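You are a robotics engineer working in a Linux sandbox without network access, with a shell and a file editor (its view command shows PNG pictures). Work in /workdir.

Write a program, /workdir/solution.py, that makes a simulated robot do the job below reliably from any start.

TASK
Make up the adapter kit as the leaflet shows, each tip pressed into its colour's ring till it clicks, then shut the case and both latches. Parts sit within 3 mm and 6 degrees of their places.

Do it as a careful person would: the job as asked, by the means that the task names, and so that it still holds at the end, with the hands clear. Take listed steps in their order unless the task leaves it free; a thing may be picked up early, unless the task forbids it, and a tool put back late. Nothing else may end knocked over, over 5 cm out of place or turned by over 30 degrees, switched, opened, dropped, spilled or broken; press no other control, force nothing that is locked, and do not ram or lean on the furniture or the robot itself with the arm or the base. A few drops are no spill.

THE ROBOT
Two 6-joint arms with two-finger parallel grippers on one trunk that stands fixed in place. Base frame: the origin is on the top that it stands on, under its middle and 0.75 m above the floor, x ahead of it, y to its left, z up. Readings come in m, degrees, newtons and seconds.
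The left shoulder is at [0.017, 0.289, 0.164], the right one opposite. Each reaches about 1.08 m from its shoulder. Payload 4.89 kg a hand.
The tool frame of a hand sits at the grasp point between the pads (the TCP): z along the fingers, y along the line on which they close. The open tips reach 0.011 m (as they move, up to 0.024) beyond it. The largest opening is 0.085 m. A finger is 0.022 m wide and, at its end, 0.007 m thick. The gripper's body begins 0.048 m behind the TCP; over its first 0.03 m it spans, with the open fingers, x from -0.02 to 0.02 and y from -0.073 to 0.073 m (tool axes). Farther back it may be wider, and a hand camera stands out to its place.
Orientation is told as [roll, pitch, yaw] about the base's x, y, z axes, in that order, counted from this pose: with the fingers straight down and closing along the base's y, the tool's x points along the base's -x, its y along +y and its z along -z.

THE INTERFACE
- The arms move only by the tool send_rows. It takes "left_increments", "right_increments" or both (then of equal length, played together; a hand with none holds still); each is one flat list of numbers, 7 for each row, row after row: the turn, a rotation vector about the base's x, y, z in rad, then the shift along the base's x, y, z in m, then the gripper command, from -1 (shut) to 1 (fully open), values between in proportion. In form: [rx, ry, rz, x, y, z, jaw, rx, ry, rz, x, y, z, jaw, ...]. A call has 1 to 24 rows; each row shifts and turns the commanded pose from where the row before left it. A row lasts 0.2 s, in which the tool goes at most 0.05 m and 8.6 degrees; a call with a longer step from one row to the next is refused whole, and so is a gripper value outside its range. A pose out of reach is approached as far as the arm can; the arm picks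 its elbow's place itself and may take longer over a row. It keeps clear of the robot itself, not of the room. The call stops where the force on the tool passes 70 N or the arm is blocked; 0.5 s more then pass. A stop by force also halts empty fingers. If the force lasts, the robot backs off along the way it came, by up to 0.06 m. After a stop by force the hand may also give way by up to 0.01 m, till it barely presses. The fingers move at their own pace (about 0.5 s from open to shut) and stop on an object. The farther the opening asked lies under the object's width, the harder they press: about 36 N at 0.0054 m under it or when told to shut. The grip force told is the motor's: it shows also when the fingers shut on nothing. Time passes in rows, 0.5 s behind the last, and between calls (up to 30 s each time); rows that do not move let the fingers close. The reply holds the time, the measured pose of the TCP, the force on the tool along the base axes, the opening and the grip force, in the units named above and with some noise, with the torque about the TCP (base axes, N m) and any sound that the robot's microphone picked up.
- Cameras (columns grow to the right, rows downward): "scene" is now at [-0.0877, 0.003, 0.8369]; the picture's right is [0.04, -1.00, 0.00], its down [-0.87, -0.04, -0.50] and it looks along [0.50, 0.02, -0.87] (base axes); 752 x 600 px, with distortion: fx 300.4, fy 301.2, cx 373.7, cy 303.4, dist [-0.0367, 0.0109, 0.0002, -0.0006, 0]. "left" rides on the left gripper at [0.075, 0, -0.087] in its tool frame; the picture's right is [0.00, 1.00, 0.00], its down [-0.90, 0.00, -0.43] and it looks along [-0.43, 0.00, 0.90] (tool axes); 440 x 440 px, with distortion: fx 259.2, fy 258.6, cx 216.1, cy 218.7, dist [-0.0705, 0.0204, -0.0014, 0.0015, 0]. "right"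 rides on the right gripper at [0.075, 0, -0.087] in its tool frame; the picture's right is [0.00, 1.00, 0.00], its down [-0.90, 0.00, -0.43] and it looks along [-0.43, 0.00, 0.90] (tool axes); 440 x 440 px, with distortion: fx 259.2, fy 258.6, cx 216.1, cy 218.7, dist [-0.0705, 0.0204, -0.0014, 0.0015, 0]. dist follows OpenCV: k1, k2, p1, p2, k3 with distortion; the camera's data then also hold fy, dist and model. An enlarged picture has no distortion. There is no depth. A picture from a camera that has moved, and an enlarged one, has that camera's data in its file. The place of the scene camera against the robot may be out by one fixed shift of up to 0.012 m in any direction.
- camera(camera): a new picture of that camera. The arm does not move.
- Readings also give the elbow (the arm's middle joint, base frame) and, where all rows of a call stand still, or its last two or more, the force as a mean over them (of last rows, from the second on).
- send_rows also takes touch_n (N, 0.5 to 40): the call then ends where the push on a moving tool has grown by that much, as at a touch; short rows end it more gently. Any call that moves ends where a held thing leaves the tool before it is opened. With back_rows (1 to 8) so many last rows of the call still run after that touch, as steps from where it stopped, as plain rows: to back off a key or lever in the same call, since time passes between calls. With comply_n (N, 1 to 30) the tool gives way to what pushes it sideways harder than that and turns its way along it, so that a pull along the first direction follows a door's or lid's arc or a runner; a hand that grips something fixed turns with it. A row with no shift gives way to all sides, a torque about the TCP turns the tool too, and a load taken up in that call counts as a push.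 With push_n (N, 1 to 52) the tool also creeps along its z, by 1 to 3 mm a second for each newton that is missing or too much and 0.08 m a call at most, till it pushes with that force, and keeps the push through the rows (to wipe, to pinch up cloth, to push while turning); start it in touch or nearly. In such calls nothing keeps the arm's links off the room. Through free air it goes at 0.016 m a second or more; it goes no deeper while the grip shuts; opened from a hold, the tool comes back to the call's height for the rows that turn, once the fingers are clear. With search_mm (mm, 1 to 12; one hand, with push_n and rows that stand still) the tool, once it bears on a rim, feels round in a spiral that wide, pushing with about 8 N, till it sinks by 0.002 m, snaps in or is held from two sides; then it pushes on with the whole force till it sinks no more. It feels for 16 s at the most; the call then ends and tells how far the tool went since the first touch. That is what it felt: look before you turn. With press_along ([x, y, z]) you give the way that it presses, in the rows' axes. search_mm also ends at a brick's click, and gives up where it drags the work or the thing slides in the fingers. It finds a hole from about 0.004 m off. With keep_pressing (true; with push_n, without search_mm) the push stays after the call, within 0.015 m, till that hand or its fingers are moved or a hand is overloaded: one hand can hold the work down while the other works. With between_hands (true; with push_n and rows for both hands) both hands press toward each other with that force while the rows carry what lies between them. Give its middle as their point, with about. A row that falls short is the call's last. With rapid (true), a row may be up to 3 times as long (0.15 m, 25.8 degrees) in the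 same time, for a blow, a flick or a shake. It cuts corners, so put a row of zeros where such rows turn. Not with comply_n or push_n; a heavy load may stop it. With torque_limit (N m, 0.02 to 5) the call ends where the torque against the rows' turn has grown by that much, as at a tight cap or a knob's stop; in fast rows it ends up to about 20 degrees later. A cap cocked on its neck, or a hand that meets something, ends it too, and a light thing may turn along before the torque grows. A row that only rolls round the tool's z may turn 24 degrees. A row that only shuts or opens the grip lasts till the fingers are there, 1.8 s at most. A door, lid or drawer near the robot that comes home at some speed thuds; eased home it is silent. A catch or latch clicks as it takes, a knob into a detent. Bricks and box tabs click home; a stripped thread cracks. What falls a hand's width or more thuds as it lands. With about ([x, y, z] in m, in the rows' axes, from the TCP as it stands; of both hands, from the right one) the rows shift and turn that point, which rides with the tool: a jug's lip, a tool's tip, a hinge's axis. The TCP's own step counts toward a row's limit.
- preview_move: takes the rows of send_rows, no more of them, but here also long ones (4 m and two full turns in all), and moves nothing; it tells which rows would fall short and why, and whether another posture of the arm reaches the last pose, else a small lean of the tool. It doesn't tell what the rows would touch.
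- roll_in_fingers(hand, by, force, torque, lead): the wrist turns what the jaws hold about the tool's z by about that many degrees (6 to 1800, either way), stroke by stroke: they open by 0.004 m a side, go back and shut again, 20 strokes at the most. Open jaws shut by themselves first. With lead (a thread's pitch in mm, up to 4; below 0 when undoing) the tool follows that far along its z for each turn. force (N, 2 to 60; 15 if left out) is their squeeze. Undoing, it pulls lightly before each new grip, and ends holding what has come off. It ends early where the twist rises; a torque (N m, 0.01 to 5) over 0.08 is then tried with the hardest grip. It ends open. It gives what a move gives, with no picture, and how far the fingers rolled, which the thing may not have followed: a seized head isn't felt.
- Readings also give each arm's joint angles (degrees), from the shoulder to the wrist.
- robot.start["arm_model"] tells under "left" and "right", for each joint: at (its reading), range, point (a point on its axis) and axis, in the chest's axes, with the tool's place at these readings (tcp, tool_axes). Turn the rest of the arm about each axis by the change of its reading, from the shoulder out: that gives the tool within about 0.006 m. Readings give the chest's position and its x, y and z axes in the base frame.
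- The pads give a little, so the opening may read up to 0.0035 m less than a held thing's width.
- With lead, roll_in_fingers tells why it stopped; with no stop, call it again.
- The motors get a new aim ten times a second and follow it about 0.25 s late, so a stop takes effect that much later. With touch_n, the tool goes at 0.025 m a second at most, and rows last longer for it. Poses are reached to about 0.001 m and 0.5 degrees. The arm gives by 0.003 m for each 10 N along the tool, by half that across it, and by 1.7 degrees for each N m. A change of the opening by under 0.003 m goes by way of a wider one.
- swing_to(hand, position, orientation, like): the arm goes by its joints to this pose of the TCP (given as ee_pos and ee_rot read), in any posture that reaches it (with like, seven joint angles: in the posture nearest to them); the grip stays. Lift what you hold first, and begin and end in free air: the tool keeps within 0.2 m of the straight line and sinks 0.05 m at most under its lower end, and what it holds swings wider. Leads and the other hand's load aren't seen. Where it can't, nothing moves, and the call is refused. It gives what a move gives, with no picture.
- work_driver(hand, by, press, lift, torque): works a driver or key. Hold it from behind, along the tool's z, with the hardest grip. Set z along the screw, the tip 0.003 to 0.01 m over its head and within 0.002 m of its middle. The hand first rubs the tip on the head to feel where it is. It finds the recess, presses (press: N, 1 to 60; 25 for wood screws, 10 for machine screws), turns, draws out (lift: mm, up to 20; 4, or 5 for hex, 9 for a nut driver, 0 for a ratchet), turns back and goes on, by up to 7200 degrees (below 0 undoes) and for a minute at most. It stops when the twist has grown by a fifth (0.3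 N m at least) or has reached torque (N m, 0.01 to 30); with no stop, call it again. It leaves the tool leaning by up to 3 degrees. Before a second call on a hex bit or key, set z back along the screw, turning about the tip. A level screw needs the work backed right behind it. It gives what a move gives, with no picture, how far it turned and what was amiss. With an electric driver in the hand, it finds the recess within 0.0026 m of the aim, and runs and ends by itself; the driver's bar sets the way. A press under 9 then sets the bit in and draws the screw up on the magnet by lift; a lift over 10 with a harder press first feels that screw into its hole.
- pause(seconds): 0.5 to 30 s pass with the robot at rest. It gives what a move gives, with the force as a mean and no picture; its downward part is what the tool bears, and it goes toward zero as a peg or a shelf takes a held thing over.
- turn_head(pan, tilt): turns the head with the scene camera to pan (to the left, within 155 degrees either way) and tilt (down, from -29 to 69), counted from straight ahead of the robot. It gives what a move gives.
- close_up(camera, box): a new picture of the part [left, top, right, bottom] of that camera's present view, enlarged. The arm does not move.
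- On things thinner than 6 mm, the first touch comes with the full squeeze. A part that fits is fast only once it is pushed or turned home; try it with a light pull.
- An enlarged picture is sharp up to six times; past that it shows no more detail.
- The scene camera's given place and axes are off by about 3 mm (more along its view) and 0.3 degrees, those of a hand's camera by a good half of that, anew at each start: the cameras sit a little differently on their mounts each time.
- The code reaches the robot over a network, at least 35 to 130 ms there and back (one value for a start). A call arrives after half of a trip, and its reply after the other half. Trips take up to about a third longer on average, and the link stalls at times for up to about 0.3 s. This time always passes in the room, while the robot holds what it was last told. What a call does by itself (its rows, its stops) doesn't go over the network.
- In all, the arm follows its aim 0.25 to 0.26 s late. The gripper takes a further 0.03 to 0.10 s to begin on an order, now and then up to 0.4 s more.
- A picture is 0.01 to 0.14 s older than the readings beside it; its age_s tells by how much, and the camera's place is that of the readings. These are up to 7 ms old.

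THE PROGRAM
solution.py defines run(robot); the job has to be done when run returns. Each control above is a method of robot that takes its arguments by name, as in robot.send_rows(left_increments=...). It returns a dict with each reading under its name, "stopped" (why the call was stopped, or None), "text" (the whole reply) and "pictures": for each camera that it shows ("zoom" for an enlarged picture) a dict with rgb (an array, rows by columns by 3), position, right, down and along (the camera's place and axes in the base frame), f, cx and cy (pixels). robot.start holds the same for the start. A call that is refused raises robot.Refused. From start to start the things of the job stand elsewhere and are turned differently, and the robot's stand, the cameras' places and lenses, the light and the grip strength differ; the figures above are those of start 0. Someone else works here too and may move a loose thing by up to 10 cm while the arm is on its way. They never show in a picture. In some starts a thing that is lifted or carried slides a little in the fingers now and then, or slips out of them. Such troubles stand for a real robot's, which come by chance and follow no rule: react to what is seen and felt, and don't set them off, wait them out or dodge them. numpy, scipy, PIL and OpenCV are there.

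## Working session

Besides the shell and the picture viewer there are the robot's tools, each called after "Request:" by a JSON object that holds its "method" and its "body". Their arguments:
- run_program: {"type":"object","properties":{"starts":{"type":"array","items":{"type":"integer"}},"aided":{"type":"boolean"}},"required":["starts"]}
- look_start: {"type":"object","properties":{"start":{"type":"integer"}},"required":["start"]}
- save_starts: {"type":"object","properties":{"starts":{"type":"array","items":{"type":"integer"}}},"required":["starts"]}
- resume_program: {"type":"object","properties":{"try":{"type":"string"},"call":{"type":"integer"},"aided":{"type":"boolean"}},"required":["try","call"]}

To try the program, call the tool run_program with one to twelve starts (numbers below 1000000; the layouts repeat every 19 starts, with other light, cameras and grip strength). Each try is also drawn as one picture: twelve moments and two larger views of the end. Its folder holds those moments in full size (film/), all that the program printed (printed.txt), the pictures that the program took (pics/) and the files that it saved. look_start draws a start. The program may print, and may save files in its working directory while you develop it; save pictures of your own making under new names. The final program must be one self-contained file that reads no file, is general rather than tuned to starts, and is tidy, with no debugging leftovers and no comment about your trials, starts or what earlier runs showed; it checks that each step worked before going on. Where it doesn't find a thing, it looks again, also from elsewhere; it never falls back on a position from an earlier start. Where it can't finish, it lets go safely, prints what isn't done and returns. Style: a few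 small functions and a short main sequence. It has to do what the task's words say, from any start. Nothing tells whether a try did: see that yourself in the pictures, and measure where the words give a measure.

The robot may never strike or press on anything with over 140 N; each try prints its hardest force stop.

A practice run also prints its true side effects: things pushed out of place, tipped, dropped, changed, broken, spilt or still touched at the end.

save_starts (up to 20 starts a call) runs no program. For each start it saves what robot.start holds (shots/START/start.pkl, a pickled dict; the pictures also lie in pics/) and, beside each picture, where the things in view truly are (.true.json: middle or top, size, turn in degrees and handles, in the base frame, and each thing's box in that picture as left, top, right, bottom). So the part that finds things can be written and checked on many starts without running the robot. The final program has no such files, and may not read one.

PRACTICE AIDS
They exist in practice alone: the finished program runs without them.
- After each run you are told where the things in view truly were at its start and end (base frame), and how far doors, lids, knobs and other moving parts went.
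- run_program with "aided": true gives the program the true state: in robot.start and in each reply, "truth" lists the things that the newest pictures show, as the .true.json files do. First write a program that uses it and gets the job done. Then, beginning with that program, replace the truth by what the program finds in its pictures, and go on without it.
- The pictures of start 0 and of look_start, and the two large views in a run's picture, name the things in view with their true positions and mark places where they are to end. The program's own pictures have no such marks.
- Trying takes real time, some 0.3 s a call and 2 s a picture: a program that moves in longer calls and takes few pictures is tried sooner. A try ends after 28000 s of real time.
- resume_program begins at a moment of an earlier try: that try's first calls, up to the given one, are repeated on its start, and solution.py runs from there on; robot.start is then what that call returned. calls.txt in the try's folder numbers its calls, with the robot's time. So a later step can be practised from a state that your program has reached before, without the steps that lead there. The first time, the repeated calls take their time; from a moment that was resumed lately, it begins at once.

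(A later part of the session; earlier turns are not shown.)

Request:
{"method": "run_program", "body": {"starts": [0,1,3,4,5,6,7,8,9,10,13,16], "aided": true}}

```text
start 0: the program crashed; ended at 811 s after 416 calls; force stops 0; side effects: none; picture: runs/027_start0/film.png
truly, at the start (base frame, m): kit case middle [0.31, 0.126, 0.011], turned -92.0 degrees; white power brick middle [0.346, 0.375, 0.019], turned -89.0 degrees; tied white lead middle [0.277, 0.371, 0.016], turned -92.0 degrees; slant pin mains head middle [0.161, 0.124, 0.019], turned 11.0 degrees; flat pin mains head middle [0.198, -0.065, 0.025], turned -91.0 degrees; three pin mains head middle [0.351, -0.313, 0.037], turned 65.0 degrees; white barrel tip middle [0.381, -0.402, 0.006], turned 62.0 degrees; yellow barrel tip middle [0.154, 0.025, 0.017], turned -30.0 degrees; red barrel tip middle [0.398, -0.195, 0.017], turned -25.0 degrees; pink barrel tip middle [0.158, -0.177, 0.017], turned -16.0 degrees; purple barrel tip middle [0.26, -0.2, 0.023], turned -90.0 degrees; blue barrel tip middle [0.398, -0.074, 0.017], turned -140.0 degrees; teal barrel tip middle [0.306, -0.325, 0.017], turned 171.0 degrees; green barrel tip middle [0.409, -0.333, 0.017], turned -110.0 degrees; black barrel tip middle [0.149, 0.056, 0.006], turned 99.0 degrees; kit case lid middle [0.476, 0.121, 0.109], turned to 108.0 degrees (shut 0.0, open 108.0)
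truly, at the end (base frame, m): kit case middle [0.309, 0.125, 0.011], turned -91.0 degrees; white power brick middle [0.366, 0.192, 0.023], turned 88.0 degrees; tied white lead middle [0.362, 0.054, 0.02], turned -91.0 degrees; black car plug middle [0.298, 0.026, 0.02], turned -91.0 degrees; slant pin mains head middle [0.299, 0.087, 0.027], turned -91.0 degrees; round pin mains head middle [0.303, 0.236, 0.033], turned -91.0 degrees; flat pin mains head middle [0.3, 0.136, 0.026], turned -91.0 degrees; three pin mains head middle [0.301, 0.186, 0.029], turned -92.0 degrees; white barrel tip middle [0.251, 0.244, 0.026], turned -3.0 degrees; yellow barrel tip middle [0.25, 0.217, 0.026], turned -115.0 degrees; orange barrel tip middle [0.25, 0.191, 0.026], turned -152.0 degrees; red barrel tip middle [0.249, 0.165, 0.026], turned 73.0 degrees; pink barrel tip middle [0.248, 0.139, 0.026], turned -1.0 degrees; purple barrel tip middle [0.248, 0.114, 0.026], turned -127.0 degrees; blue barrel tip middle [0.247, 0.087, 0.026], turned 104.0 degrees; teal barrel tip middle [0.246, 0.061, 0.026], turned -13.0 degrees
truly, parts that move: kit case lid turns from 0 (shut) to 108 (open) degrees: 108 at the start, 108 to 108 on the way, 108 at the end; right orange latch turns from 0 (shut) to 80 (open) degrees: 80 at the start, 80 to 80 on the way, 80 at the end; left orange latch turns from 0 (shut) to 80 (open) degrees: 80 at the start, 80 to 80 on the way, 80 at the end
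real 1328 cpu 87 calls 416 troubles 0
Traceback (most recent call last):
  File "solution.py", line 1740, in run
    try: _run(R)
         ~~~~^^^
  File "solution.py", line 1639, in run
    insist(world, "lid", shut_lid)
    ~~~~~~^^^^^^^^^^^^^^^^^^^^^^^^
  File "solution.py", line 1684, in insist
    try: world.inspect(name,world.parts[name])
         ~~~~~~~~~~~~~^^^^^^^^^^^^^^^^^^^^^^^^
  File "solution.py", line 1725, in g
    try: r=f(*a,**k)
           ~^^^^^^^^
  File "solution.py", line 1674, in inspect
    r=_inspect(s,name,near)
  File "solution.py", line 1160, in inspect
    found, lead = recognise(names, views, near, self.boxes(without=name))
                  ~~~~~~~~~^^^^^^^^^^^^^^^^^^^^^^^^^^^^^^^^^^^^^^^^^^^^^^
  File "solution.py", line 1725, in g
    try: r=f(*a,**k)
           ~^^^^^^^^
  File "solution.py", line 718, in recognise
    name = names[0]
           ~~~~~^^^
IndexError: list index out of range

start 1: the program crashed; ended at 935 s after 452 calls; force stops 0; side effects: none; picture: runs/027_start1/film.png
truly, at the start (base frame, m): kit case middle [0.307, 0.122, 0.011], turned -87.0 degrees; white power brick middle [0.349, 0.355, 0.019], turned -102.0 degrees; tied white lead middle [0.277, 0.371, 0.016], turned -92.0 degrees; slant pin mains head middle [0.405, -0.146, 0.025], turned 90.0 degrees; round pin mains head middle [0.314, -0.099, 0.041], turned -30.0 degrees; flat pin mains head middle [0.341, -0.364, 0.018], turned 118.0 degrees; three pin mains head middle [0.31, -0.246, 0.037], turned 113.0 degrees; white barrel tip middle [0.171, -0.074, 0.006], turned -68.0 degrees; yellow barrel tip middle [0.281, -0.331, 0.017], turned -90.0 degrees; orange barrel tip middle [0.409, -0.199, 0.017], turned -98.0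 degrees; red barrel tip middle [0.401, -0.242, 0.017], turned -56.0 degrees; pink barrel tip middle [0.407, -0.353, 0.017], turned 134.0 degrees; purple barrel tip middle [0.156, -0.236, 0.006], turned -88.0 degrees; blue barrel tip middle [0.153, 0.128, 0.017], turned -7.0 degrees; teal barrel tip middle [0.399, -0.103, 0.017], turned 11.0 degrees; green barrel tip middle [0.159, -0.12, 0.017], turned 126.0 degrees
truly, at the end (base frame, m): kit case middle [0.305, 0.122, 0.011], turned -87.0 degrees; white power brick middle [0.357, 0.192, 0.023], turned 93.0 degrees; tied white lead middle [0.364, 0.056, 0.02], turned -87.0 degrees; black car plug middle [0.301, 0.022, 0.02], turned -87.0 degrees; slant pin mains head middle [0.297, 0.083, 0.027], turned -87.0 degrees; round pin mains head middle [0.291, 0.232, 0.033], turned -87.0 degrees; flat pin mains head middle [0.295, 0.133, 0.026], turned -87.0 degrees; three pin mains head middle [0.293, 0.182, 0.029], turned -87.0 degrees; white barrel tip middle [0.238, 0.236, 0.026], turned 24.0 degrees; yellow barrel tip middle [0.239, 0.21, 0.026], turned 108.0 degrees; orange barrel tip middle [0.241, 0.184, 0.026], turned 171.0 degrees; red barrel tip middle [0.242, 0.158, 0.026], turned 52.0 degrees; pink barrel tip middle [0.243, 0.132, 0.026], turned 149.0 degrees; purple barrel tip middle [0.245, 0.106, 0.026], turned 150.0 degrees; blue barrel tip middle [0.246, 0.08, 0.026], turned -51.0 degrees; teal barrel tip middle [0.247, 0.054, 0.026], turned 105.0 degrees
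the fingers did not get hold of the US
real 1641 cpu 170 calls 452 troubles 1
Traceback (most recent call last):
  File "solution.py", line 1740, in run
    try: _run(R)
         ~~~~^^^
  File "solution.py", line 1639, in run
    insist(world, "lid", shut_lid)
    ~~~~~~^^^^^^^^^^^^^^^^^^^^^^^^
  File "solution.py", line 1684, in insist
    try: world.inspect(name,world.parts[name])
         ~~~~~~~~~~~~~^^^^^^^^^^^^^^^^^^^^^^^^
  File "solution.py", line 1725, in g
    try: r=f(*a,**k)
           ~^^^^^^^^
  File "solution.py", line 1674, in inspect
    r=_inspect(s,name,near)
  File "solution.py", line 1160, in inspect
    found, lead = recognise(names, views, near, self.boxes(without=name))
                  ~~~~~~~~~^^^^^^^^^^^^^^^^^^^^^^^^^^^^^^^^^^^^^^^^^^^^^^
  File "solution.py", line 1725, in g
    try: r=f(*a,**k)
           ~^^^^^^^^
  File "solution.py", line 718, in recognise
    name = names[0]
           ~~~~~^^^
IndexError: list index out of range

start 3: the program crashed; ended at 780 s after 380 calls; force stops 0; side effects: none; picture: runs/027_start3/film.png
truly, at the start (base frame, m): kit case middle [0.367, 0.067, 0.011], turned 85.0 degrees; white power brick middle [0.416, 0.36, 0.019], turned -96.0 degrees; tied white lead middle [0.347, 0.364, 0.016], turned -99.0 degrees; black car plug middle [0.257, 0.339, 0.016], turned 87.0 degrees; slant pin mains head middle [0.416, -0.242, 0.035], turned 2.0 degrees; round pin mains head middle [0.428, -0.415, 0.025], turned -65.0 degrees; flat pin mains head middle [0.199, -0.228, 0.026], turned 34.0 degrees; three pin mains head middle [0.403, -0.138, 0.037], turned 164.0 degrees; white barrel tip middle [0.205, -0.284, 0.006], turned -82.0 degrees; yellow barrel tip middle [0.46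, -0.278, 0.017], turned -162.0 degrees; red barrel tip middle [0.214, -0.115, 0.017], turned 126.0 degrees; pink barrel tip middle [0.315, -0.416, 0.017], turned 122.0 degrees; purple barrel tip middle [0.309, -0.29, 0.023], turned 40.0 degrees; blue barrel tip middle [0.321, -0.467, 0.017], turned -56.0 degrees; green barrel tip middle [0.383, -0.385, 0.017], turned -56.0 degrees; black barrel tip middle [0.339, -0.377, 0.017], turned 69.0 degrees
truly, at the end (base frame, m): kit case middle [0.368, 0.067, 0.011], turned 85.0 degrees; white power brick middle [0.307, 0.003, 0.023], turned 85.0 degrees; tied white lead middle [0.318, 0.141, 0.02], turned 85.0 degrees; black car plug middle [0.385, 0.165, 0.02], turned 85.0 degrees; slant pin mains head middle [0.381, 0.104, 0.027], turned 85.0 degrees; round pin mains head middle [0.368, -0.044, 0.033], turned 86.0 degrees; flat pin mains head middle [0.377, 0.055, 0.026], turned 85.0 degrees; three pin mains head middle [0.373, 0.005, 0.029], turned 86.0 degrees; white barrel tip middle [0.42, -0.055, 0.026], turned 121.0 degrees; yellow barrel tip middle [0.422, -0.029, 0.026], turned 144.0 degrees; orange barrel tip middle [0.424, -0.003, 0.026], turned -152.0 degrees; red barrel tip middle [0.426, 0.023, 0.026], turned -114.0 degrees; pink barrel tip middle [0.428, 0.049, 0.026], turned 175.0 degrees; green barrel tip middle [0.436, 0.153, 0.026], turned -68.0 degrees; black barrel tip middle [0.438, 0.179, 0.026], turned 65.0 degrees; left orange latch middle [0.474, -0.022, 0.014], turned to 80.0 degrees (shut 0.0, open 80.0)
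truly, parts that move: left orange latch turns from 0 (shut) to 80 (open) degrees: 80 at the start, 80 to 80 on the way, 80 at the end
real 1331 cpu 106 calls 380 troubles 0
Traceback (most recent call last):
  File "solution.py", line 1740, in run
    try: _run(R)
         ~~~~^^^
  File "solution.py", line 1639, in run
    insist(world, "lid", shut_lid)
    ~~~~~~^^^^^^^^^^^^^^^^^^^^^^^^
  File "solution.py", line 1684, in insist
    try: world.inspect(name,world.parts[name])
         ~~~~~~~~~~~~~^^^^^^^^^^^^^^^^^^^^^^^^
  File "solution.py", line 1725, in g
    try: r=f(*a,**k)
           ~^^^^^^^^
  File "solution.py", line 1674, in inspect
    r=_inspect(s,name,near)
  File "solution.py", line 1160, in inspect
    found, lead = recognise(names, views, near, self.boxes(without=name))
                  ~~~~~~~~~^^^^^^^^^^^^^^^^^^^^^^^^^^^^^^^^^^^^^^^^^^^^^^
  File "solution.py", line 1725, in g
    try: r=f(*a,**k)
           ~^^^^^^^^
  File "solution.py", line 718, in recognise
    name = names[0]
           ~~~~~^^^
IndexError: list index out of range

start 4: the program crashed; ended at 789 s after 408 calls; force stops 0; side effects: none; picture: runs/027_start4/film.png
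truly, at the start (base frame, m): kit case middle [0.355, 0.05, 0.011], turned -90.0 degrees; white power brick middle [0.396, 0.325, 0.019], turned -89.0 degrees; tied white lead middle [0.479, 0.278, 0.012], turned -89.0 degrees; black car plug middle [0.199, 0.407, 0.012], turned 109.0 degrees; slant pin mains head middle [0.324, -0.311, 0.035], turned 83.0 degrees; round pin mains head middle [0.38, -0.108, 0.029], turned 96.0 degrees; flat pin mains head middle [0.202, -0.181, 0.025], turned -178.0 degrees; three pin mains head middle [0.401, -0.393, 0.028], turned 139.0 degrees; white barrel tip middle [0.211, -0.101, 0.006], turned -71.0 degrees; orange barrel tip middle [0.46, -0.192, 0.017], turned 65.0 degrees; red barrel tip middle [0.455, -0.155, 0.017], turned 178.0 degrees; pink barrel tip middle [0.459, -0.356, 0.017], turned 24.0 degrees; purple barrel tip middle [0.308, -0.116, 0.006], turned 0.0 degrees; blue barrel tip middle [0.256, -0.406, 0.017], turned -140.0 degrees; teal barrel tip middle [0.295, -0.44, 0.017], turned -39.0 degrees; green barrel tip middle [0.207, 0.121, 0.017], turned 89.0 degrees
truly, at the end (base frame, m): kit case middle [0.355, 0.05, 0.011], turned -90.0 degrees; white power brick middle [0.41, 0.119, 0.023], turned 90.0 degrees; tied white lead middle [0.41, -0.02, 0.02], turned -90.0 degrees; black car plug middle [0.346, -0.049, 0.02], turned -90.0 degrees; slant pin mains head middle [0.345, 0.012, 0.027], turned -90.0 degrees; round pin mains head middle [0.345, 0.16, 0.033], turned 90.0 degrees; flat pin mains head middle [0.346, 0.06, 0.026], turned 90.0 degrees; three pin mains head middle [0.345, 0.111, 0.029], turned -90.0 degrees; white barrel tip middle [0.293, 0.167, 0.026], turned -12.0 degrees; yellow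 barrel tip middle [0.293, 0.141, 0.026], turned -93.0 degrees; orange barrel tip middle [0.293, 0.115, 0.026], turned -177.0 degrees; red barrel tip middle [0.293, 0.089, 0.026], turned 98.0 degrees; pink barrel tip middle [0.293, 0.063, 0.026], turned -126.0 degrees; purple barrel tip middle [0.293, 0.037, 0.026], turned 34.0 degrees; blue barrel tip middle [0.293, 0.011, 0.026], turned -169.0 degrees; teal barrel tip middle [0.293, -0.015, 0.026], turned -68.0 degrees
the fingers did not get hold of the car plug
real 1404 cpu 107 calls 408 troubles 1
Traceback (most recent call last):
  File "solution.py", line 1740, in run
    try: _run(R)
         ~~~~^^^
  File "solution.py", line 1639, in run
    insist(world, "lid", shut_lid)
    ~~~~~~^^^^^^^^^^^^^^^^^^^^^^^^
  File "solution.py", line 1684, in insist
    try: world.inspect(name,world.parts[name])
         ~~~~~~~~~~~~~^^^^^^^^^^^^^^^^^^^^^^^^
  File "solution.py", line 1725, in g
    try: r=f(*a,**k)
           ~^^^^^^^^
  File "solution.py", line 1674, in inspect
    r=_inspect(s,name,near)
  File "solution.py", line 1160, in inspect
    found, lead = recognise(names, views, near, self.boxes(without=name))
                  ~~~~~~~~~^^^^^^^^^^^^^^^^^^^^^^^^^^^^^^^^^^^^^^^^^^^^^^
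  File "solution.py", line 1725, in g
    try: r=f(*a,**k)
           ~^^^^^^^^
  File "solution.py", line 718, in recognise
    name = names[0]
           ~~~~~^^^
IndexError: list index out of range

start 5: the program crashed; ended at 1033 s after 515 calls; force stops 0; side effects: none; picture: runs/027_start5/film.png
truly, at the start (base frame, m): kit case middle [0.354, 0.07, 0.011], turned -87.0 degrees; white power brick middle [0.35, 0.314, 0.019], turned 63.0 degrees; tied white lead middle [0.206, 0.434, 0.012], turned -85.0 degrees; black car plug middle [0.271, 0.347, 0.016], turned -92.0 degrees; slant pin mains head middle [0.311, -0.175, 0.035], turned -27.0 degrees; flat pin mains head middle [0.368, -0.338, 0.034], turned 52.0 degrees; white barrel tip middle [0.254, -0.123, 0.006], turned -73.0 degrees; yellow barrel tip middle [0.454, -0.179, 0.017], turned -166.0 degrees; orange barrel tip middle [0.215, -0.189, 0.017], turned -173.0 degrees; red barrel tip middle [0.202, -0.148, 0.017], turned -151.0 degrees; pink barrel tip middle [0.449, -0.337, 0.017], turned -7.0 degrees; purple barrel tip middle [0.345, -0.418, 0.017], turned 28.0 degrees; blue barrel tip middle [0.225, -0.116, 0.017], turned -157.0 degrees; green barrel tip middle [0.446, -0.47, 0.017], turned -42.0 degrees; black barrel tip middle [0.353, -0.122, 0.017], turned 153.0 degrees; kit case lid middle [0.52, 0.078, 0.109], turned to 108.0 degrees (shut 0.0, open 108.0)
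truly, at the end (base frame, m): kit case middle [0.354, 0.07, 0.011], turned -87.0 degrees; white power brick middle [0.405, 0.141, 0.023], turned -87.0 degrees; tied white lead middle [0.412, 0.002, 0.02], turned -87.0 degrees; black car plug middle [0.349, -0.03, 0.02], turned -87.0 degrees; slant pin mains head middle [0.347, 0.031, 0.027], turned -87.0 degrees; round pin mains head middle [0.339, 0.18, 0.033], turned 93.0 degrees; flat pin mains head middle [0.343, 0.081, 0.026], turned 93.0 degrees; three pin mains head middle [0.341, 0.13, 0.029], turned -87.0 degrees; white barrel tip middle [0.286, 0.183, 0.026], turned 7.0 degrees; yellow barrel tip middle [0.287, 0.157, 0.026], turned -87.0 degrees; orange barrel tip middle [0.289, 0.131, 0.026], turned 105.0 degrees; red barrel tip middle [0.29, 0.105, 0.026], turned -87.0 degrees; pink barrel tip middle [0.291, 0.08, 0.026], turned -10.0 degrees; purple barrel tip middle [0.293, 0.054, 0.026], turned 148.0 degrees; blue barrel tip middle [0.294, 0.028, 0.026], turned 161.0 degrees; teal barrel tip middle [0.296, 0.002, 0.026], turned 17.0 degrees
truly, parts that move: kit case lid turns from 0 (shut) to 108 (open) degrees: 108 at the start, 108 to 108 on the way, 108 at the end; left orange latch turns from 0 (shut) to 80 (open) degrees: 80 at the start, 80 to 80 on the way, 80 at the end; right orange latch turns from 0 (shut) to 80 (open) degrees: 80 at the start, 80 to 80 on the way, 80 at the end
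the left arm was stopped on its way
the lead has moved
the fingers did not get hold of the lead
the lead has slipped out of the fingers
the UK has shifted in the fingers
the car plug has moved
the pink has shifted in the fingers
the fingers did not get hold of the white
real 1836 cpu 184 calls 515 troubles 12
Traceback (most recent call last):
  File "solution.py", line 1740, in run
    try: _run(R)
         ~~~~^^^
  File "solution.py", line 1639, in run
    insist(world, "lid", shut_lid)
    ~~~~~~^^^^^^^^^^^^^^^^^^^^^^^^
  File "solution.py", line 1684, in insist
    try: world.inspect(name,world.parts[name])
         ~~~~~~~~~~~~~^^^^^^^^^^^^^^^^^^^^^^^^
  File "solution.py", line 1725, in g
    try: r=f(*a,**k)
           ~^^^^^^^^
  File "solution.py", line 1674, in inspect
    r=_inspect(s,name,near)
  File "solution.py", line 1160, in inspect
    found, lead = recognise(names, views, near, self.boxes(without=name))
                  ~~~~~~~~~^^^^^^^^^^^^^^^^^^^^^^^^^^^^^^^^^^^^^^^^^^^^^^
  File "solution.py", line 1725, in g
    try: r=f(*a,**k)
           ~^^^^^^^^
  File "solution.py", line 718, in recognise
    name = names[0]
           ~~~~~^^^
IndexError: list index out of range

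start 6: the program crashed; ended at 752 s after 390 calls; force stops 0; side effects: none; picture: runs/027_start6/film.png
truly, at the start (base frame, m): kit case middle [0.355, 0.05, 0.011], turned -90.0 degrees; white power brick middle [0.382, 0.343, 0.019], turned -91.0 degrees; tied white lead middle [0.313, 0.342, 0.016], turned -94.0 degrees; black car plug middle [0.481, 0.277, 0.012], turned 100.0 degrees; slant pin mains head middle [0.241, -0.14, 0.035], turned 72.0 degrees; round pin mains head middle [0.464, -0.321, 0.031], turned -30.0 degrees; three pin mains head middle [0.294, -0.268, 0.037], turned -20.0 degrees; white barrel tip middle [0.195, -0.257, 0.006], turned 89.0 degrees; yellow barrel tip middle [0.214, -0.197, 0.017], turned 130.0 degrees; red barrel tip middle [0.222, 0.011, 0.017], turned 130.0 degrees; pink barrel tip middle [0.43, -0.456, 0.017], turned -21.0 degrees; purple barrel tip middle [0.368, -0.115, 0.006], turned 179.0 degrees; blue barrel tip middle [0.318, -0.122, 0.017], turned 45.0 degrees; teal barrel tip middle [0.294, -0.411, 0.017], turned 31.0 degrees; green barrel tip middle [0.208, 0.06, 0.017], turned -48.0 degrees; black barrel tip middle [0.211, -0.045, 0.017], turned 89.0 degrees
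truly, at the end (base frame, m): kit case middle [0.355, 0.049, 0.011], turned -90.0 degrees; white power brick middle [0.41, 0.117, 0.023], turned 90.0 degrees; tied white lead middle [0.411, -0.02, 0.02], turned 90.0 degrees; black car plug middle [0.345, -0.051, 0.02], turned -90.0 degrees; slant pin mains head middle [0.346, 0.01, 0.027], turned -90.0 degrees; round pin mains head middle [0.346, 0.16, 0.033], turned -90.0 degrees; flat pin mains head middle [0.345, 0.06, 0.026], turned 90.0 degrees; three pin mains head middle [0.346, 0.11, 0.029], turned -89.0 degrees; white barrel tip middle [0.293, 0.166, 0.026], turned -129.0 degrees; yellow barrel tip middle [0.293, 0.14, 0.026], turned -140.0 degrees; orange barrel tip middle [0.293, 0.114, 0.026], turned -40.0 degrees; red barrel tip middle [0.293, 0.088, 0.026], turned 93.0 degrees; pink barrel tip middle [0.294, 0.062, 0.026], turned 8.0 degrees; purple barrel tip middle [0.294, 0.035, 0.026], turned 106.0 degrees; blue barrel tip middle [0.294, 0.01, 0.026], turned 46.0 degrees; teal barrel tip middle [0.294, -0.017, 0.026], turned 3.0 degrees
real 1259 cpu 79 calls 390 troubles 0
Traceback (most recent call last):
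  File "solution.py", line 1740, in run
    try: _run(R)
         ~~~~^^^
  File "solution.py", line 1639, in run
    insist(world, "lid", shut_lid)
    ~~~~~~^^^^^^^^^^^^^^^^^^^^^^^^
  File "solution.py", line 1684, in insist
    try: world.inspect(name,world.parts[name])
         ~~~~~~~~~~~~~^^^^^^^^^^^^^^^^^^^^^^^^
  File "solution.py", line 1725, in g
    try: r=f(*a,**k)
           ~^^^^^^^^
  File "solution.py", line 1674, in inspect
    r=_inspect(s,name,near)
  File "solution.py", line 1160, in inspect
    found, lead = recognise(names, views, near, self.boxes(without=name))
                  ~~~~~~~~~^^^^^^^^^^^^^^^^^^^^^^^^^^^^^^^^^^^^^^^^^^^^^^
  File "solution.py", line 1725, in g
    try: r=f(*a,**k)
           ~^^^^^^^^
  File "solution.py", line 718, in recognise
    name = names[0]
           ~~~~~^^^
IndexError: list index out of range

start 7: the program ran to its end; ended at 952 s after 437 calls; force stops 0; side effects: none; picture: runs/027_start7/film.png
truly, at the start (base frame, m): kit case middle [0.355, 0.05, 0.011], turned -90.0 degrees; white power brick middle [0.383, 0.342, 0.019], turned -84.0 degrees; tied white lead middle [0.315, 0.332, 0.016], turned -87.0 degrees; black car plug middle [0.463, 0.384, 0.012], turned -93.0 degrees; slant pin mains head middle [0.471, -0.345, 0.017], turned -97.0 degrees; round pin mains head middle [0.429, -0.28, 0.041], turned 138.0 degrees; flat pin mains head middle [0.205, -0.38, 0.018], turned 49.0 degrees; three pin mains head middle [0.358, -0.313, 0.037], turned 13.0 degrees; white barrel tip middle [0.216, -0.059, 0.006], turned 96.0 degrees; yellow barrel tip middle [0.273, -0.417, 0.017], turned -9.0 degrees; orange barrel tip middle [0.424, -0.399, 0.017], turned -71.0 degrees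; red barrel tip middle [0.352, -0.372, 0.017], turned 38.0 degrees; pink barrel tip middle [0.454, -0.149, 0.006], turned 88.0 degrees; purple barrel tip middle [0.392, -0.383, 0.017], turned -141.0 degrees; blue barrel tip middle [0.454, -0.197, 0.017], turned 163.0 degrees; teal barrel tip middle [0.196, -0.272, 0.006], turned 90.0 degrees
truly, at the end (base frame, m): kit case middle [0.353, 0.049, 0.011], turned -90.0 degrees; white power brick middle [0.408, 0.118, 0.023], turned 90.0 degrees; tied white lead middle [0.41, -0.02, 0.02], turned 90.0 degrees; black car plug middle [0.463, 0.384, 0.012], turned -93.0 degrees; slant pin mains head middle [0.471, -0.345, 0.017], turned -97.0 degrees; round pin mains head middle [0.429, -0.28, 0.041], turned 138.0 degrees; flat pin mains head middle [0.205, -0.38, 0.018], turned 49.0 degrees; three pin mains head middle [0.342, 0.109, 0.029], turned -90.0 degrees; white barrel tip middle [0.216, -0.059, 0.006], turned 96.0 degrees; yellow barrel tip middle [0.273, -0.417, 0.017], turned -9.0 degrees; orange barrel tip middle [0.424, -0.399, 0.017], turned -71.0 degrees; red barrel tip middle [0.352, -0.372, 0.017], turned 38.0 degrees; pink barrel tip middle [0.454, -0.149, 0.006], turned 88.0 degrees; purple barrel tip middle [0.392, -0.383, 0.017], turned -141.0 degrees; blue barrel tip middle [0.454, -0.197, 0.017], turned 163.0 degrees; teal barrel tip middle [0.196, -0.272, 0.006], turned 90.0 degrees
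the brick has moved
not to be seen: UK
not to be seen: UK
not to be seen: UK
not to be seen: UK
a step of the leaflet cannot be finished
Not done: UK, EU, US, AU, car plug, pink, red, orange, yellow, white, black, green, teal, blue, purple, lid, first latch, second latch
real 1713 cpu 357 calls 437 troubles 6

start 8: the program crashed; ended at 777 s after 415 calls; force stops 0; side effects: none; picture: runs/027_start8/film.png
truly, at the start (base frame, m): kit case middle [0.355, 0.072, 0.011], turned -87.0 degrees; white power brick middle [0.43, 0.329, 0.019], turned -89.0 degrees; tied white lead middle [0.361, 0.325, 0.016], turned -92.0 degrees; black car plug middle [0.301, 0.334, 0.016], turned -87.0 degrees; slant pin mains head middle [0.393, -0.397, 0.019], turned 90.0 degrees; round pin mains head middle [0.458, -0.314, 0.033], turned -123.0 degrees; flat pin mains head middle [0.228, -0.243, 0.034], turned 103.0 degrees; three pin mains head middle [0.461, -0.244, 0.027], turned 80.0 degrees; white barrel tip middle [0.296, -0.431, 0.006], turned 117.0 degrees; yellow barrel tip middle [0.404, -0.468, 0.017], turned 70.0 degrees; orange barrel tip middle [0.206, -0.193, 0.017], turned 77.0 degrees; red barrel tip middle [0.207, -0.074, 0.017], turned -123.0 degrees; pink barrel tip middle [0.212, -0.346, 0.017], turned 30.0 degrees; purple barrel tip middle [0.294, -0.112, 0.006], turned -174.0 degrees; green barrel tip middle [0.381, -0.119, 0.017], turned -159.0 degrees; black barrel tip middle [0.202, -0.006, 0.017], turned -102.0 degrees
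truly, at the end (base frame, m): kit case middle [0.356, 0.073, 0.011], turned -88.0 degrees; white power brick middle [0.408, 0.142, 0.023], turned 93.0 degrees; tied white lead middle [0.414, 0.004, 0.02], turned 92.0 degrees; black car plug middle [0.349, -0.027, 0.02], turned -88.0 degrees; slant pin mains head middle [0.348, 0.033, 0.027], turned -88.0 degrees; round pin mains head middle [0.342, 0.184, 0.033], turned 92.0 degrees; flat pin mains head middle [0.345, 0.084, 0.026], turned 92.0 degrees; three pin mains head middle [0.344, 0.133, 0.029], turned -88.0 degrees; white barrel tip middle [0.29, 0.187, 0.026], turned 4.0 degrees; yellow barrel tip middle [0.291, 0.161, 0.026], turned -167.0 degrees; orange barrel tip middle [0.292, 0.135, 0.026], turned 149.0 degrees; red barrel tip middle [0.293, 0.109, 0.026], turned -160.0 degrees; pink barrel tip middle [0.294, 0.083, 0.026], turned -179.0 degrees; purple barrel tip middle [0.295, 0.057, 0.026], turned 118.0 degrees; blue barrel tip middle [0.296, 0.031, 0.026], turned -89.0 degrees; teal barrel tip middle [0.297, 0.005, 0.026], turned -36.0 degrees
the fingers did not get hold of the pink
real 1337 cpu 104 calls 415 troubles 1
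Traceback (most recent call last):
  File "solution.py", line 1740, in run
    try: _run(R)
         ~~~~^^^
  File "solution.py", line 1639, in run
    insist(world, "lid", shut_lid)
    ~~~~~~^^^^^^^^^^^^^^^^^^^^^^^^
  File "solution.py", line 1684, in insist
    try: world.inspect(name,world.parts[name])
         ~~~~~~~~~~~~~^^^^^^^^^^^^^^^^^^^^^^^^
  File "solution.py", line 1725, in g
    try: r=f(*a,**k)
           ~^^^^^^^^
  File "solution.py", line 1674, in inspect
    r=_inspect(s,name,near)
  File "solution.py", line 1160, in inspect
    found, lead = recognise(names, views, near, self.boxes(without=name))
                  ~~~~~~~~~^^^^^^^^^^^^^^^^^^^^^^^^^^^^^^^^^^^^^^^^^^^^^^
  File "solution.py", line 1725, in g
    try: r=f(*a,**k)
           ~^^^^^^^^
  File "solution.py", line 718, in recognise
    name = names[0]
           ~~~~~^^^
IndexError: list index out of range

start 9: the program ran to its end; ended at 40 s after 25 calls; force stops 0; side effects: none; picture: runs/027_start9/film.png
truly, at the start (base frame, m): kit case middle [0.275, 0.067, 0.011], turned 165.0 degrees; white power brick middle [0.425, 0.309, 0.019], turned -88.0 degrees; tied white lead middle [0.356, 0.304, 0.016], turned -91.0 degrees; black car plug middle [0.27, 0.336, 0.016], turned 93.0 degrees; slant pin mains head middle [0.451, -0.211, 0.028], turned -69.0 degrees; round pin mains head middle [0.383, -0.178, 0.041], turned -90.0 degrees; flat pin mains head middle [0.307, -0.409, 0.018], turned 131.0 degrees; three pin mains head middle [0.395, -0.391, 0.021], turned -154.0 degrees; white barrel tip middle [0.454, -0.375, 0.006], turned 179.0 degrees; yellow barrel tip middle [0.43, -0.443, 0.017], turned -159.0 degrees; orange barrel tip middle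 [0.425, -0.106, 0.017], turned 118.0 degrees; red barrel tip middle [0.465, -0.054, 0.017], turned 119.0 degrees; purple barrel tip middle [0.21, -0.22, 0.017], turned -146.0 degrees; blue barrel tip middle [0.201, -0.19, 0.017], turned -77.0 degrees; teal barrel tip middle [0.205, -0.27, 0.017], turned -123.0 degrees; green barrel tip middle [0.395, -0.11, 0.006], turned 176.0 degrees
truly, at the end (base frame, m): kit case middle [0.275, 0.067, 0.011], turned 165.0 degrees; white power brick middle [0.425, 0.309, 0.019], turned -88.0 degrees; tied white lead middle [0.356, 0.304, 0.016], turned -91.0 degrees; black car plug middle [0.27, 0.336, 0.016], turned 93.0 degrees; slant pin mains head middle [0.451, -0.211, 0.028], turned -69.0 degrees; round pin mains head middle [0.383, -0.178, 0.041], turned -90.0 degrees; flat pin mains head middle [0.307, -0.409, 0.018], turned 131.0 degrees; three pin mains head middle [0.395, -0.391, 0.021], turned -154.0 degrees; white barrel tip middle [0.454, -0.375, 0.006], turned 179.0 degrees; yellow barrel tip middle [0.43, -0.443, 0.017], turned -159.0 degrees; orange barrel tip middle [0.425, -0.106, 0.017], turned 118.0 degrees; red barrel tip middle [0.465, -0.054, 0.017], turned 119.0 degrees; pink barrel tip middle [0.21, -0.304, 0.017], turned 131.0 degrees; purple barrel tip middle [0.21, -0.22, 0.017], turned -146.0 degrees; blue barrel tip middle [0.201, -0.19, 0.017], turned -77.0 degrees; teal barrel tip middle [0.205, -0.27, 0.017], turned -123.0 degrees
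the right camera does not find the rings
Not done: lead, brick, UK, EU, US, AU, car plug, pink, red, orange, yellow, white, black, green, teal, blue, purple, lid, first latch, second latch
real 131 cpu 5 calls 25 troubles 0

start 10: the program ran to its end; ended at 630 s after 295 calls; force stops 0; side effects: none; picture: runs/027_start10/film.png
truly, at the start (base frame, m): kit case middle [0.307, 0.114, 0.011], turned -88.0 degrees; white power brick middle [0.346, 0.375, 0.019], turned -89.0 degrees; tied white lead middle [0.277, 0.371, 0.016], turned -92.0 degrees; black car plug middle [0.431, 0.33, 0.012], turned 98.0 degrees; slant pin mains head middle [0.316, -0.283, 0.035], turned -22.0 degrees; round pin mains head middle [0.147, -0.134, 0.03], turned 73.0 degrees; flat pin mains head middle [0.221, -0.233, 0.034], turned -166.0 degrees; three pin mains head middle [0.262, -0.351, 0.021], turned -104.0 degrees; white barrel tip middle [0.315, -0.384, 0.006], turned -165.0 degrees; orange barrel tip middle [0.408, -0.216, 0.017], turned -11.0 degrees; red barrel tip middle [0.387, -0.066, 0.017], turned 64.0 degrees; pink barrel tip middle [0.376, -0.353, 0.017], turned 166.0 degrees; purple barrel tip middle [0.16, -0.231, 0.017], turned -113.0 degrees; blue barrel tip middle [0.161, 0.032, 0.017], turned 42.0 degrees; teal barrel tip middle [0.316, -0.347, 0.017], turned 29.0 degrees; green barrel tip middle [0.175, -0.031, 0.017], turned -39.0 degrees
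truly, at the end (base frame, m): kit case middle [0.307, 0.114, 0.011], turned -88.0 degrees; white power brick middle [0.359, 0.184, 0.023], turned 92.0 degrees; tied white lead middle [0.365, 0.047, 0.02], turned -88.0 degrees; black car plug middle [0.302, 0.013, 0.02], turned -88.0 degrees; slant pin mains head middle [0.299, 0.075, 0.027], turned -88.0 degrees; round pin mains head middle [0.294, 0.224, 0.033], turned 92.0 degrees; flat pin mains head middle [0.297, 0.125, 0.026], turned 92.0 degrees; three pin mains head middle [0.296, 0.175, 0.029], turned -88.0 degrees; white barrel tip middle [0.241, 0.229, 0.026], turned -35.0 degrees; yellow barrel tip middle [0.242, 0.202, 0.026], turned -157.0 degrees; orange barrel tip middle [0.243, 0.176, 0.026], turned -38.0 degrees; red barrel tip middle [0.269, 0.164, 0.025], turned -154.0 degrees; pink barrel tip middle [0.245, 0.124, 0.026], turned -178.0 degrees; purple barrel tip middle [0.16, -0.231, 0.017], turned -113.0 degrees; blue barrel tip middle [0.161, 0.032, 0.017], turned 42.0 degrees; teal barrel tip middle [0.316, -0.347, 0.017], turned 29.0 degrees
the red has shifted in the fingers
the red has slipped out of the fingers
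there is no way to get at: red
there is no way to get at: red
there is no way to get at: red
there is no way to get at: red
a step of the leaflet cannot be finished
Not done: red, black, green, teal, blue, purple, lid, first latch, second latch
real 1191 cpu 135 calls 295 troubles 5

start 13: the program ran to its end; ended at 30 s after 20 calls; force stops 0; side effects: none; picture: runs/027_start13/film.png
truly, at the start (base frame, m): kit case middle [0.284, 0.104, 0.011], turned -87.0 degrees; white power brick middle [0.333, 0.376, 0.019], turned -86.0 degrees; tied white lead middle [0.218, 0.405, 0.016], turned 65.0 degrees; black car plug middle [0.419, 0.306, 0.012], turned 60.0 degrees; slant pin mains head middle [0.326, -0.297, 0.035], turned -149.0 degrees; round pin mains head middle [0.406, -0.102, 0.033], turned 31.0 degrees; flat pin mains head middle [0.248, -0.231, 0.034], turned -107.0 degrees; three pin mains head middle [0.271, -0.122, 0.037], turned -175.0 degrees; yellow barrel tip middle [0.152, -0.201, 0.017], turned -131.0 degrees; orange barrel tip middle [0.253, -0.387, 0.017], turned -23.0 degrees; red barrel tip middle [0.403, -0.247, 0.017], turned 87.0 degrees; pink barrel tip middle [0.203, -0.372, 0.017], turned -117.0 degrees; purple barrel tip middle [0.409, -0.324, 0.017], turned 178.0 degrees; blue barrel tip middle [0.153, -0.082, 0.017], turned -161.0 degrees; teal barrel tip middle [0.355, -0.384, 0.017], turned 18.0 degrees; green barrel tip middle [0.412, -0.157, 0.017], turned 42.0 degrees
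truly, at the end (base frame, m): kit case middle [0.284, 0.104, 0.011], turned -87.0 degrees; white power brick middle [0.333, 0.376, 0.019], turned -86.0 degrees; tied white lead middle [0.218, 0.405, 0.016], turned 65.0 degrees; black car plug middle [0.419, 0.306, 0.012], turned 60.0 degrees; slant pin mains head middle [0.326, -0.297, 0.035], turned -149.0 degrees; round pin mains head middle [0.406, -0.102, 0.033], turned 31.0 degrees; flat pin mains head middle [0.248, -0.231, 0.034], turned -107.0 degrees; three pin mains head middle [0.271, -0.122, 0.037], turned -175.0 degrees; white barrel tip middle [0.193, -0.343, 0.006], turned -177.0 degrees; yellow barrel tip middle [0.152, -0.201, 0.017], turned -131.0 degrees; orange barrel tip middle [0.253, -0.387, 0.017], turned -23.0 degrees; red barrel tip middle [0.403, -0.247, 0.017], turned 87.0 degrees; pink barrel tip middle [0.203, -0.372, 0.017], turned -117.0 degrees; purple barrel tip middle [0.409, -0.324, 0.017], turned 178.0 degrees; blue barrel tip middle [0.153, -0.082, 0.017], turned -161.0 degrees; teal barrel tip middle [0.355, -0.384, 0.017], turned 18.0 degrees
the right arm was stopped on its way
Not done: lead, brick, UK, EU, US, AU, car plug, pink, red, orange, yellow, white, black, green, teal, blue, purple, lid, first latch, second latch
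the right arm was stopped on its way
real 111 cpu 5 calls 20 troubles 0

start 16: the program ran to its end; ended at 268 s after 111 calls; force stops 0; side effects: none; picture: runs/027_start16/film.png
truly, at the start (base frame, m): kit case middle [0.305, 0.1, 0.011], turned -90.0 degrees; white power brick middle [0.423, 0.433, 0.015], turned -92.0 degrees; tied white lead middle [0.266, 0.386, 0.016], turned -95.0 degrees; black car plug middle [0.207, 0.398, 0.016], turned -90.0 degrees; slant pin mains head middle [0.408, -0.193, 0.019], turned -88.0 degrees; round pin mains head middle [0.297, -0.296, 0.041], turned -93.0 degrees; three pin mains head middle [0.266, -0.13, 0.037], turned -80.0 degrees; white barrel tip middle [0.151, -0.257, 0.006], turned -83.0 degrees; yellow barrel tip middle [0.323, -0.406, 0.017], turned -106.0 degrees; orange barrel tip middle [0.409, -0.123, 0.017], turned -163.0 degrees; red barrel tip middle [0.156, -0.188, 0.017], turned 17.0 degrees; pink barrel tip middle [0.22, -0.068, 0.006], turned -4.0 degrees; purple barrel tip middle [0.375, -0.339, 0.017], turned -170.0 degrees; blue barrel tip middle [0.35, -0.074, 0.017], turned 140.0 degrees; green barrel tip middle [0.306, -0.358, 0.017], turned -77.0 degrees; black barrel tip middle [0.188, -0.067, 0.017], turned -62.0 degrees
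truly, at the end (base frame, m): kit case middle [0.305, 0.1, 0.011], turned -90.0 degrees; white power brick middle [0.423, 0.433, 0.015], turned -92.0 degrees; tied white lead middle [0.36, 0.031, 0.02], turned -90.0 degrees; black car plug middle [0.207, 0.398, 0.016], turned -90.0 degrees; slant pin mains head middle [0.408, -0.193, 0.019], turned -88.0 degrees; round pin mains head middle [0.297, -0.296, 0.041], turned -93.0 degrees; flat pin mains head middle [0.173, -0.348, 0.018], turned 111.0 degrees; three pin mains head middle [0.266, -0.13, 0.037], turned -80.0 degrees; white barrel tip middle [0.151, -0.257, 0.006], turned -83.0 degrees; yellow barrel tip middle [0.323, -0.406, 0.017], turned -106.0 degrees; orange barrel tip middle [0.409, -0.123, 0.017], turned -163.0 degrees; red barrel tip middle [0.156, -0.188, 0.017], turned 17.0 degrees; pink barrel tip middle [0.22, -0.068, 0.006], turned -4.0 degrees; purple barrel tip middle [0.375, -0.339, 0.017], turned -170.0 degrees; blue barrel tip middle [0.35, -0.074, 0.017], turned 140.0 degrees; teal barrel tip middle [0.252, -0.41, 0.017], turned -121.0 degrees
there is no way to get at: brick
there is no way to get at: brick
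there is no way to get at: brick
there is no way to get at: brick
a step of the leaflet cannot be finished
Not done: brick, UK, EU, US, AU, car plug, pink, red, orange, yellow, white, black, green, teal, blue, purple, lid, first latch, second latch
real 651 cpu 107 calls 111 troubles 1
```

```bash
cd /workdir/runs; cut -c1-200 027_start13/log.txt; echo; cut -c1-200 027_start9/log.txt; echo; grep -n -B3 -A3 "stopped on its way" 027_start5/log.txt | cut -c1-220
```

```text
  11    6 look_over (_) -> None 5s
  19   26     play r 15 {} False miss [-5.5, 2.8, 0.2] F [-0.4, 0.3, 0.2] open 0.0851
  20   30     play r 15 {} False miss [6.4, -2.9, -2.4] F [1.7, 0.2, 0.1] open 0.0851

  11    8 look_over (_) -> None 5s

81- 120  279     play l 11 {'touch_n': 3} True miss [0.6, 0.5, -1.1] F [0.0, -0.4, 0.1] open 0.0502
82- 120  279 lower (left,[211.3 456.8 32.8 y95 t132],3) -> -0.001 
83- 124  284     play l 17 {} False miss [-7.5, -34.0, 19.5] F [0.4, -0.4, -0.6] open 0.0501
84: 124  284 inspect (_,lead,[206.3 433.9 12.0 y95 t0]) TROUBLE the left arm was stopped on its way
85: 124  284 take (_,lead,Plan(left 15.2+3.9+2.6 p48 w36 o50)) TROUBLE the left arm was stopped on its way
86- 124  284 choose (_,lead) -> (None,False) 5s
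87- 124  284 choose (_,lead) -> (Plan(left 12.7+6.0+3.7 p27 w36 o50),False) 5s
88- 126  296     fit shows lead [2.3, -1.7, 0.0] [-0.0, -0.0, -3.1] [0.48] truth-belief [1.7, -0.9, -0.0] tilt 0/0 yaw -88.0/95
```

```bash
cd /workdir/runs; grep -n "red" 027_start10/log.txt | cut -c1-200 | head -40; echo; grep "UK\|pink" 027_start5/log.txt | grep -v "recognise\|inspect"| cut -c1-200 | head -70
```

```text
26:  66  139 recognise ((red),(_,_),[387.9 -67.1 19.0 y0 t0],..) -> ((0.657,red,[386.9 -66.3 21.5 y2 t0],..),0.169) 
27:  66  139     found red 0.66 truth-belief [0.1, 0.3, 0.5] tilt 0/0 yaw 64.0/2
28:  66  139 inspect (_,red,[387.9 -67.1 19.0 y0 t0]) -> (0.657,red,[386.9 -66.3 21.5 y2 t0],..) 
209: 214  425 choose (_,red) -> (Plan(left 0.6+0.7+2.2 p0 w12 o26),True) 
210: 217  434     fit shows red [0.2, 0.4, 0.0] [0.0, -0.0, 2.2] [0.64] truth-belief [0.1, 0.3, 0.5] tilt 0/0 yaw 64.0/2
211: 217  434     rate red 0.56
214: 221  440 take (_,red,Plan(left 0.6+0.7+2.2 p0 w12 o26)) -> None 
215: 222  443 carry (left,red,[31.388, -17.069, 141.684, 124.615, 90.0, -56.487]) -> None 
217: 223  443     fit in_hand red [0.0, 0.0, -0.1] [-0.2, -0.1, -0.0] [0.23] truth-belief [0.5, -2.2, -46.3] tilt 15/1 yaw 60.0/-88
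218: 223  443     rate red 0.06
219: 223  443     rate red 0.06
220: 223  443 in_hand (left,red,_) TROUBLE the red has shifted in the fingers
221: 223  443 seat_part (_,left,red,_) TROUBLE the red has shifted in the fingers
223: 225  446 carry (left,red,[42.876, 20.433, 104.32, 124.754, 90.0, -45.211]) TROUBLE the red has slipped out of the fingers
224: 225  446 set_down (_,left,red,_) TROUBLE the red has slipped out of the fingers
226: 236  464 recognise ((red),(_,_),[271.3 160.5 19.0 y120 t0],..) -> ((0.714,red,[271.0 159.7 25.2 y-154 t90],..),0.252) 
227: 236  464     found red 0.71 truth-belief [0.2, -0.2, -0.2] tilt 90/90 yaw -154.0/-154
228: 236  464 inspect (_,red,[271.3 160.5 19.0 y120 t0]) -> (0.714,red,[271.0 159.7 25.2 y-154 t90],..) 
229: 236  464 survey (_,(red,orange,yellow,white)) -> None 
230: 236  464 find_again (_,(red,orange,yellow,white)) -> None 6s
231: 236  464 choose (_,red) -> (None,False) 6s
251: 250  496 choose (_,red) -> (None,False) 4s
271: 265  531 choose (_,red) -> (None,False) 5s
286: 280  560 choose (_,red) -> (None,False) 5s
306: 294  595 choose (_,red) -> (None,False) 6s
307: 294  595 choose (_,red) -> (None,False) 7s
308: 294  595 choose (_,red) -> (None,False) 6s
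309: 294  595 choose (_,red) -> (None,False) 6s
310: 294  595 choose (_,red) -> (None,False) 6s
311: 294  595 choose (_,red) -> (None,False) 6s
312: 294  595 choose (_,red) -> (None,False) 6s
313: 294  595 choose (_,red) -> (None,False) 6s

  52  121     found UK 0.85 truth-belief [0.1, 0.9, 0.0] tilt 0/0 yaw -148.0/-148
  62  150     found pink 0.54 truth-belief [-0.2, 0.3, 0.5] tilt 0/0 yaw -7.0/160
 194  446 choose (_,UK) -> (Plan(left 1.1+1.0+1.6 p0 w34 o48),True) 
 196  450     fit shows UK [0.2, -0.0, -0.0] [-0.0, 0.0, 0.0] [0.79] truth-belief [0.1, 0.9, 0.0] tilt 0/0 yaw -148.0/-148
 196  450     rate UK 0.77
 200  456 take (_,UK,Plan(left 1.1+1.0+1.6 p0 w34 o48)) -> None 
 201  460 carry (left,UK,[26.584, -3.656, 131.715, 128.059, 90.0, -60.53]) -> None 
 202  460     fit in_hand UK [-0.5, 0.1, 2.5] [-0.1, -0.4, 0.1] [0.31] truth-belief [-1.2, 1.3, -8.2] tilt 1/0 yaw -87.0/-87
 202  460     rate UK 0.14
 202  460     rate UK 0.28
 202  460 in_hand (left,UK,_) TROUBLE the UK has shifted in the fingers
 202  460 seat_part (_,left,UK,_) TROUBLE the UK has shifted in the fingers
 203  464 carry (left,UK,[69.437, 57.508, 40.414, 97.922, 90.0, -78.435]) -> None 
 212  478     found UK 0.87 truth-belief [0.2, 0.8, 0.0] tilt 0/0 yaw -148.0/-148
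 212  478 set_down (_,left,UK,_) -> None 4s
 212  478 choose (_,UK) -> (Plan(left 1.1+0.9+1.6 p0 w34 o48),True) 
 215  489     fit shows UK [-0.0, 0.2, -0.0] [-0.0, -0.0, 0.1] [0.78] truth-belief [0.2, 0.8, 0.0] tilt 0/0 yaw -148.0/-148
 215  489     rate UK 0.76
 219  496 take (_,UK,Plan(left 1.1+0.9+1.6 p0 w34 o48)) -> None 
 220  499 carry (left,UK,[26.584, -3.656, 131.715, 128.059, 90.0, -60.53]) -> None 
 221  499     fit in_hand UK [0.3, -0.3, -0.2] [0.2, -0.0, 0.0] [0.6] truth-belief [-0.1, 0.6, 0.6] tilt 0/0 yaw -87.0/-87
 221  499     rate UK 0.45
 221  499     rate UK 0.59
 221  499 in_hand (left,UK,_) -> None 
 224  507 press_in (left,UK,[341.2 129.5 45.3 y93 t180]) -> _ 
 227  509     fit shows UK [-0.2, 0.5, -0.6] [-0.2, -0.1, 0.0] [0.74] truth-belief [-0.2, 0.6, -0.2] tilt 0/0 yaw -87.0/-87
 227  509     rate UK 0.71
 227  509 seat_part (_,left,UK,_) -> None 
 242  538 pack (_,(UK,EU)) -> None 6s
 296  633 choose (_,pink) -> (Plan(right 0.7+0.8+1.9 p0 w12 o26),True) 
 298  638     fit shows pink [0.2, 0.1, 0.0] [-0.0, 0.0, -0.8] [0.45] truth-belief [-0.2, 0.3, 0.5] tilt 0/0 yaw -7.0/160
 298  638     rate pink 0.39
 302  644 take (_,pink,Plan(right 0.7+0.8+1.9 p0 w12 o26)) -> None 
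 303  647 carry (right,pink,[50.716, 15.691, 109.438, 125.129, 90.0, 47.821]) -> None 
 304  647     fit in_hand pink [-0.0, -0.2, 0.2] [0.3, 0.2, -0.0] [0.31] truth-belief [0.1, -0.4, 0.9] tilt 0/0 yaw 1.0/-177
 304  647     rate pink 0.18
 304  647     rate pink 0.2
 304  647 in_hand (right,pink,_) -> None 
 307  658 press_in (right,pink,[295.6 79.4 44.8 y-177 t180]) -> False 
 309  660 carry (right,pink,[50.716, 15.691, 109.438, 125.129, 90.0, 47.821]) -> None 
 310  660     fit in_hand pink [-0.1, 0.0, -1.7] [0.1, -0.1, 0.0] [0.27] truth-belief [-0.1, 0.2, 6.0] tilt 0/0 yaw -8.0/-177
 310  660     rate pink 0.09
 310  660     rate pink 0.18
 310  660 in_hand (right,pink,_) TROUBLE the pink has shifted in the fingers
 310  660 seat_part (_,right,pink,_) TROUBLE the pink has shifted in the fingers
 311  663 carry (right,pink,[-7.663, -3.183, 132.722, 129.538, 90.0, -2.465]) -> None 
 323  688     found pink 0.52 truth-belief [-0.0, 0.6, 0.5] tilt 0/0 yaw -16.0/-2
 323  688 set_down (_,right,pink,_) -> None 13s
 323  688 choose (_,pink) -> (Plan(right 0.7+0.8+1.9 p0 w12 o26),True) 
 325  699     fit shows pink [-0.7, 0.2, 0.0] [-0.0, 0.0, 0.0] [0.47] truth-belief [-0.0, 0.6, 0.5] tilt 0/0 yaw -16.0/-2
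 325  699     rate pink 0.4
 329  705 take (_,pink,Plan(right 0.7+0.8+1.9 p0 w12 o26)) -> None 
 330  708 carry (right,pink,[50.716, 15.691, 109.438, 125.129, 90.0, 47.821]) -> None 
 331  708     fit in_hand pink [-0.1, -0.1, -0.2] [0.3, 0.3, -0.0] [0.31] truth-belief [-0.4, 0.1, 0.7] tilt 0/0 yaw -11.0/-177
 331  708     rate pink 0.18
 331  708     rate pink 0.21
 331  708 in_hand (right,pink,_) -> None 
 333  713 press_in (right,pink,[295.0 79.3 45.3 y-177 t180]) -> True 
 336  716     fit shows pink [-0.0, 0.3, 0.5] [-0.3, 0.5, 0.0] [0.51] truth-belief [0.6, 0.8, 0.7] tilt 0/0 yaw -11.0/-177
 336  716     rate pink 0.39
 336  716 seat_part (_,right,pink,_) -> None 
```

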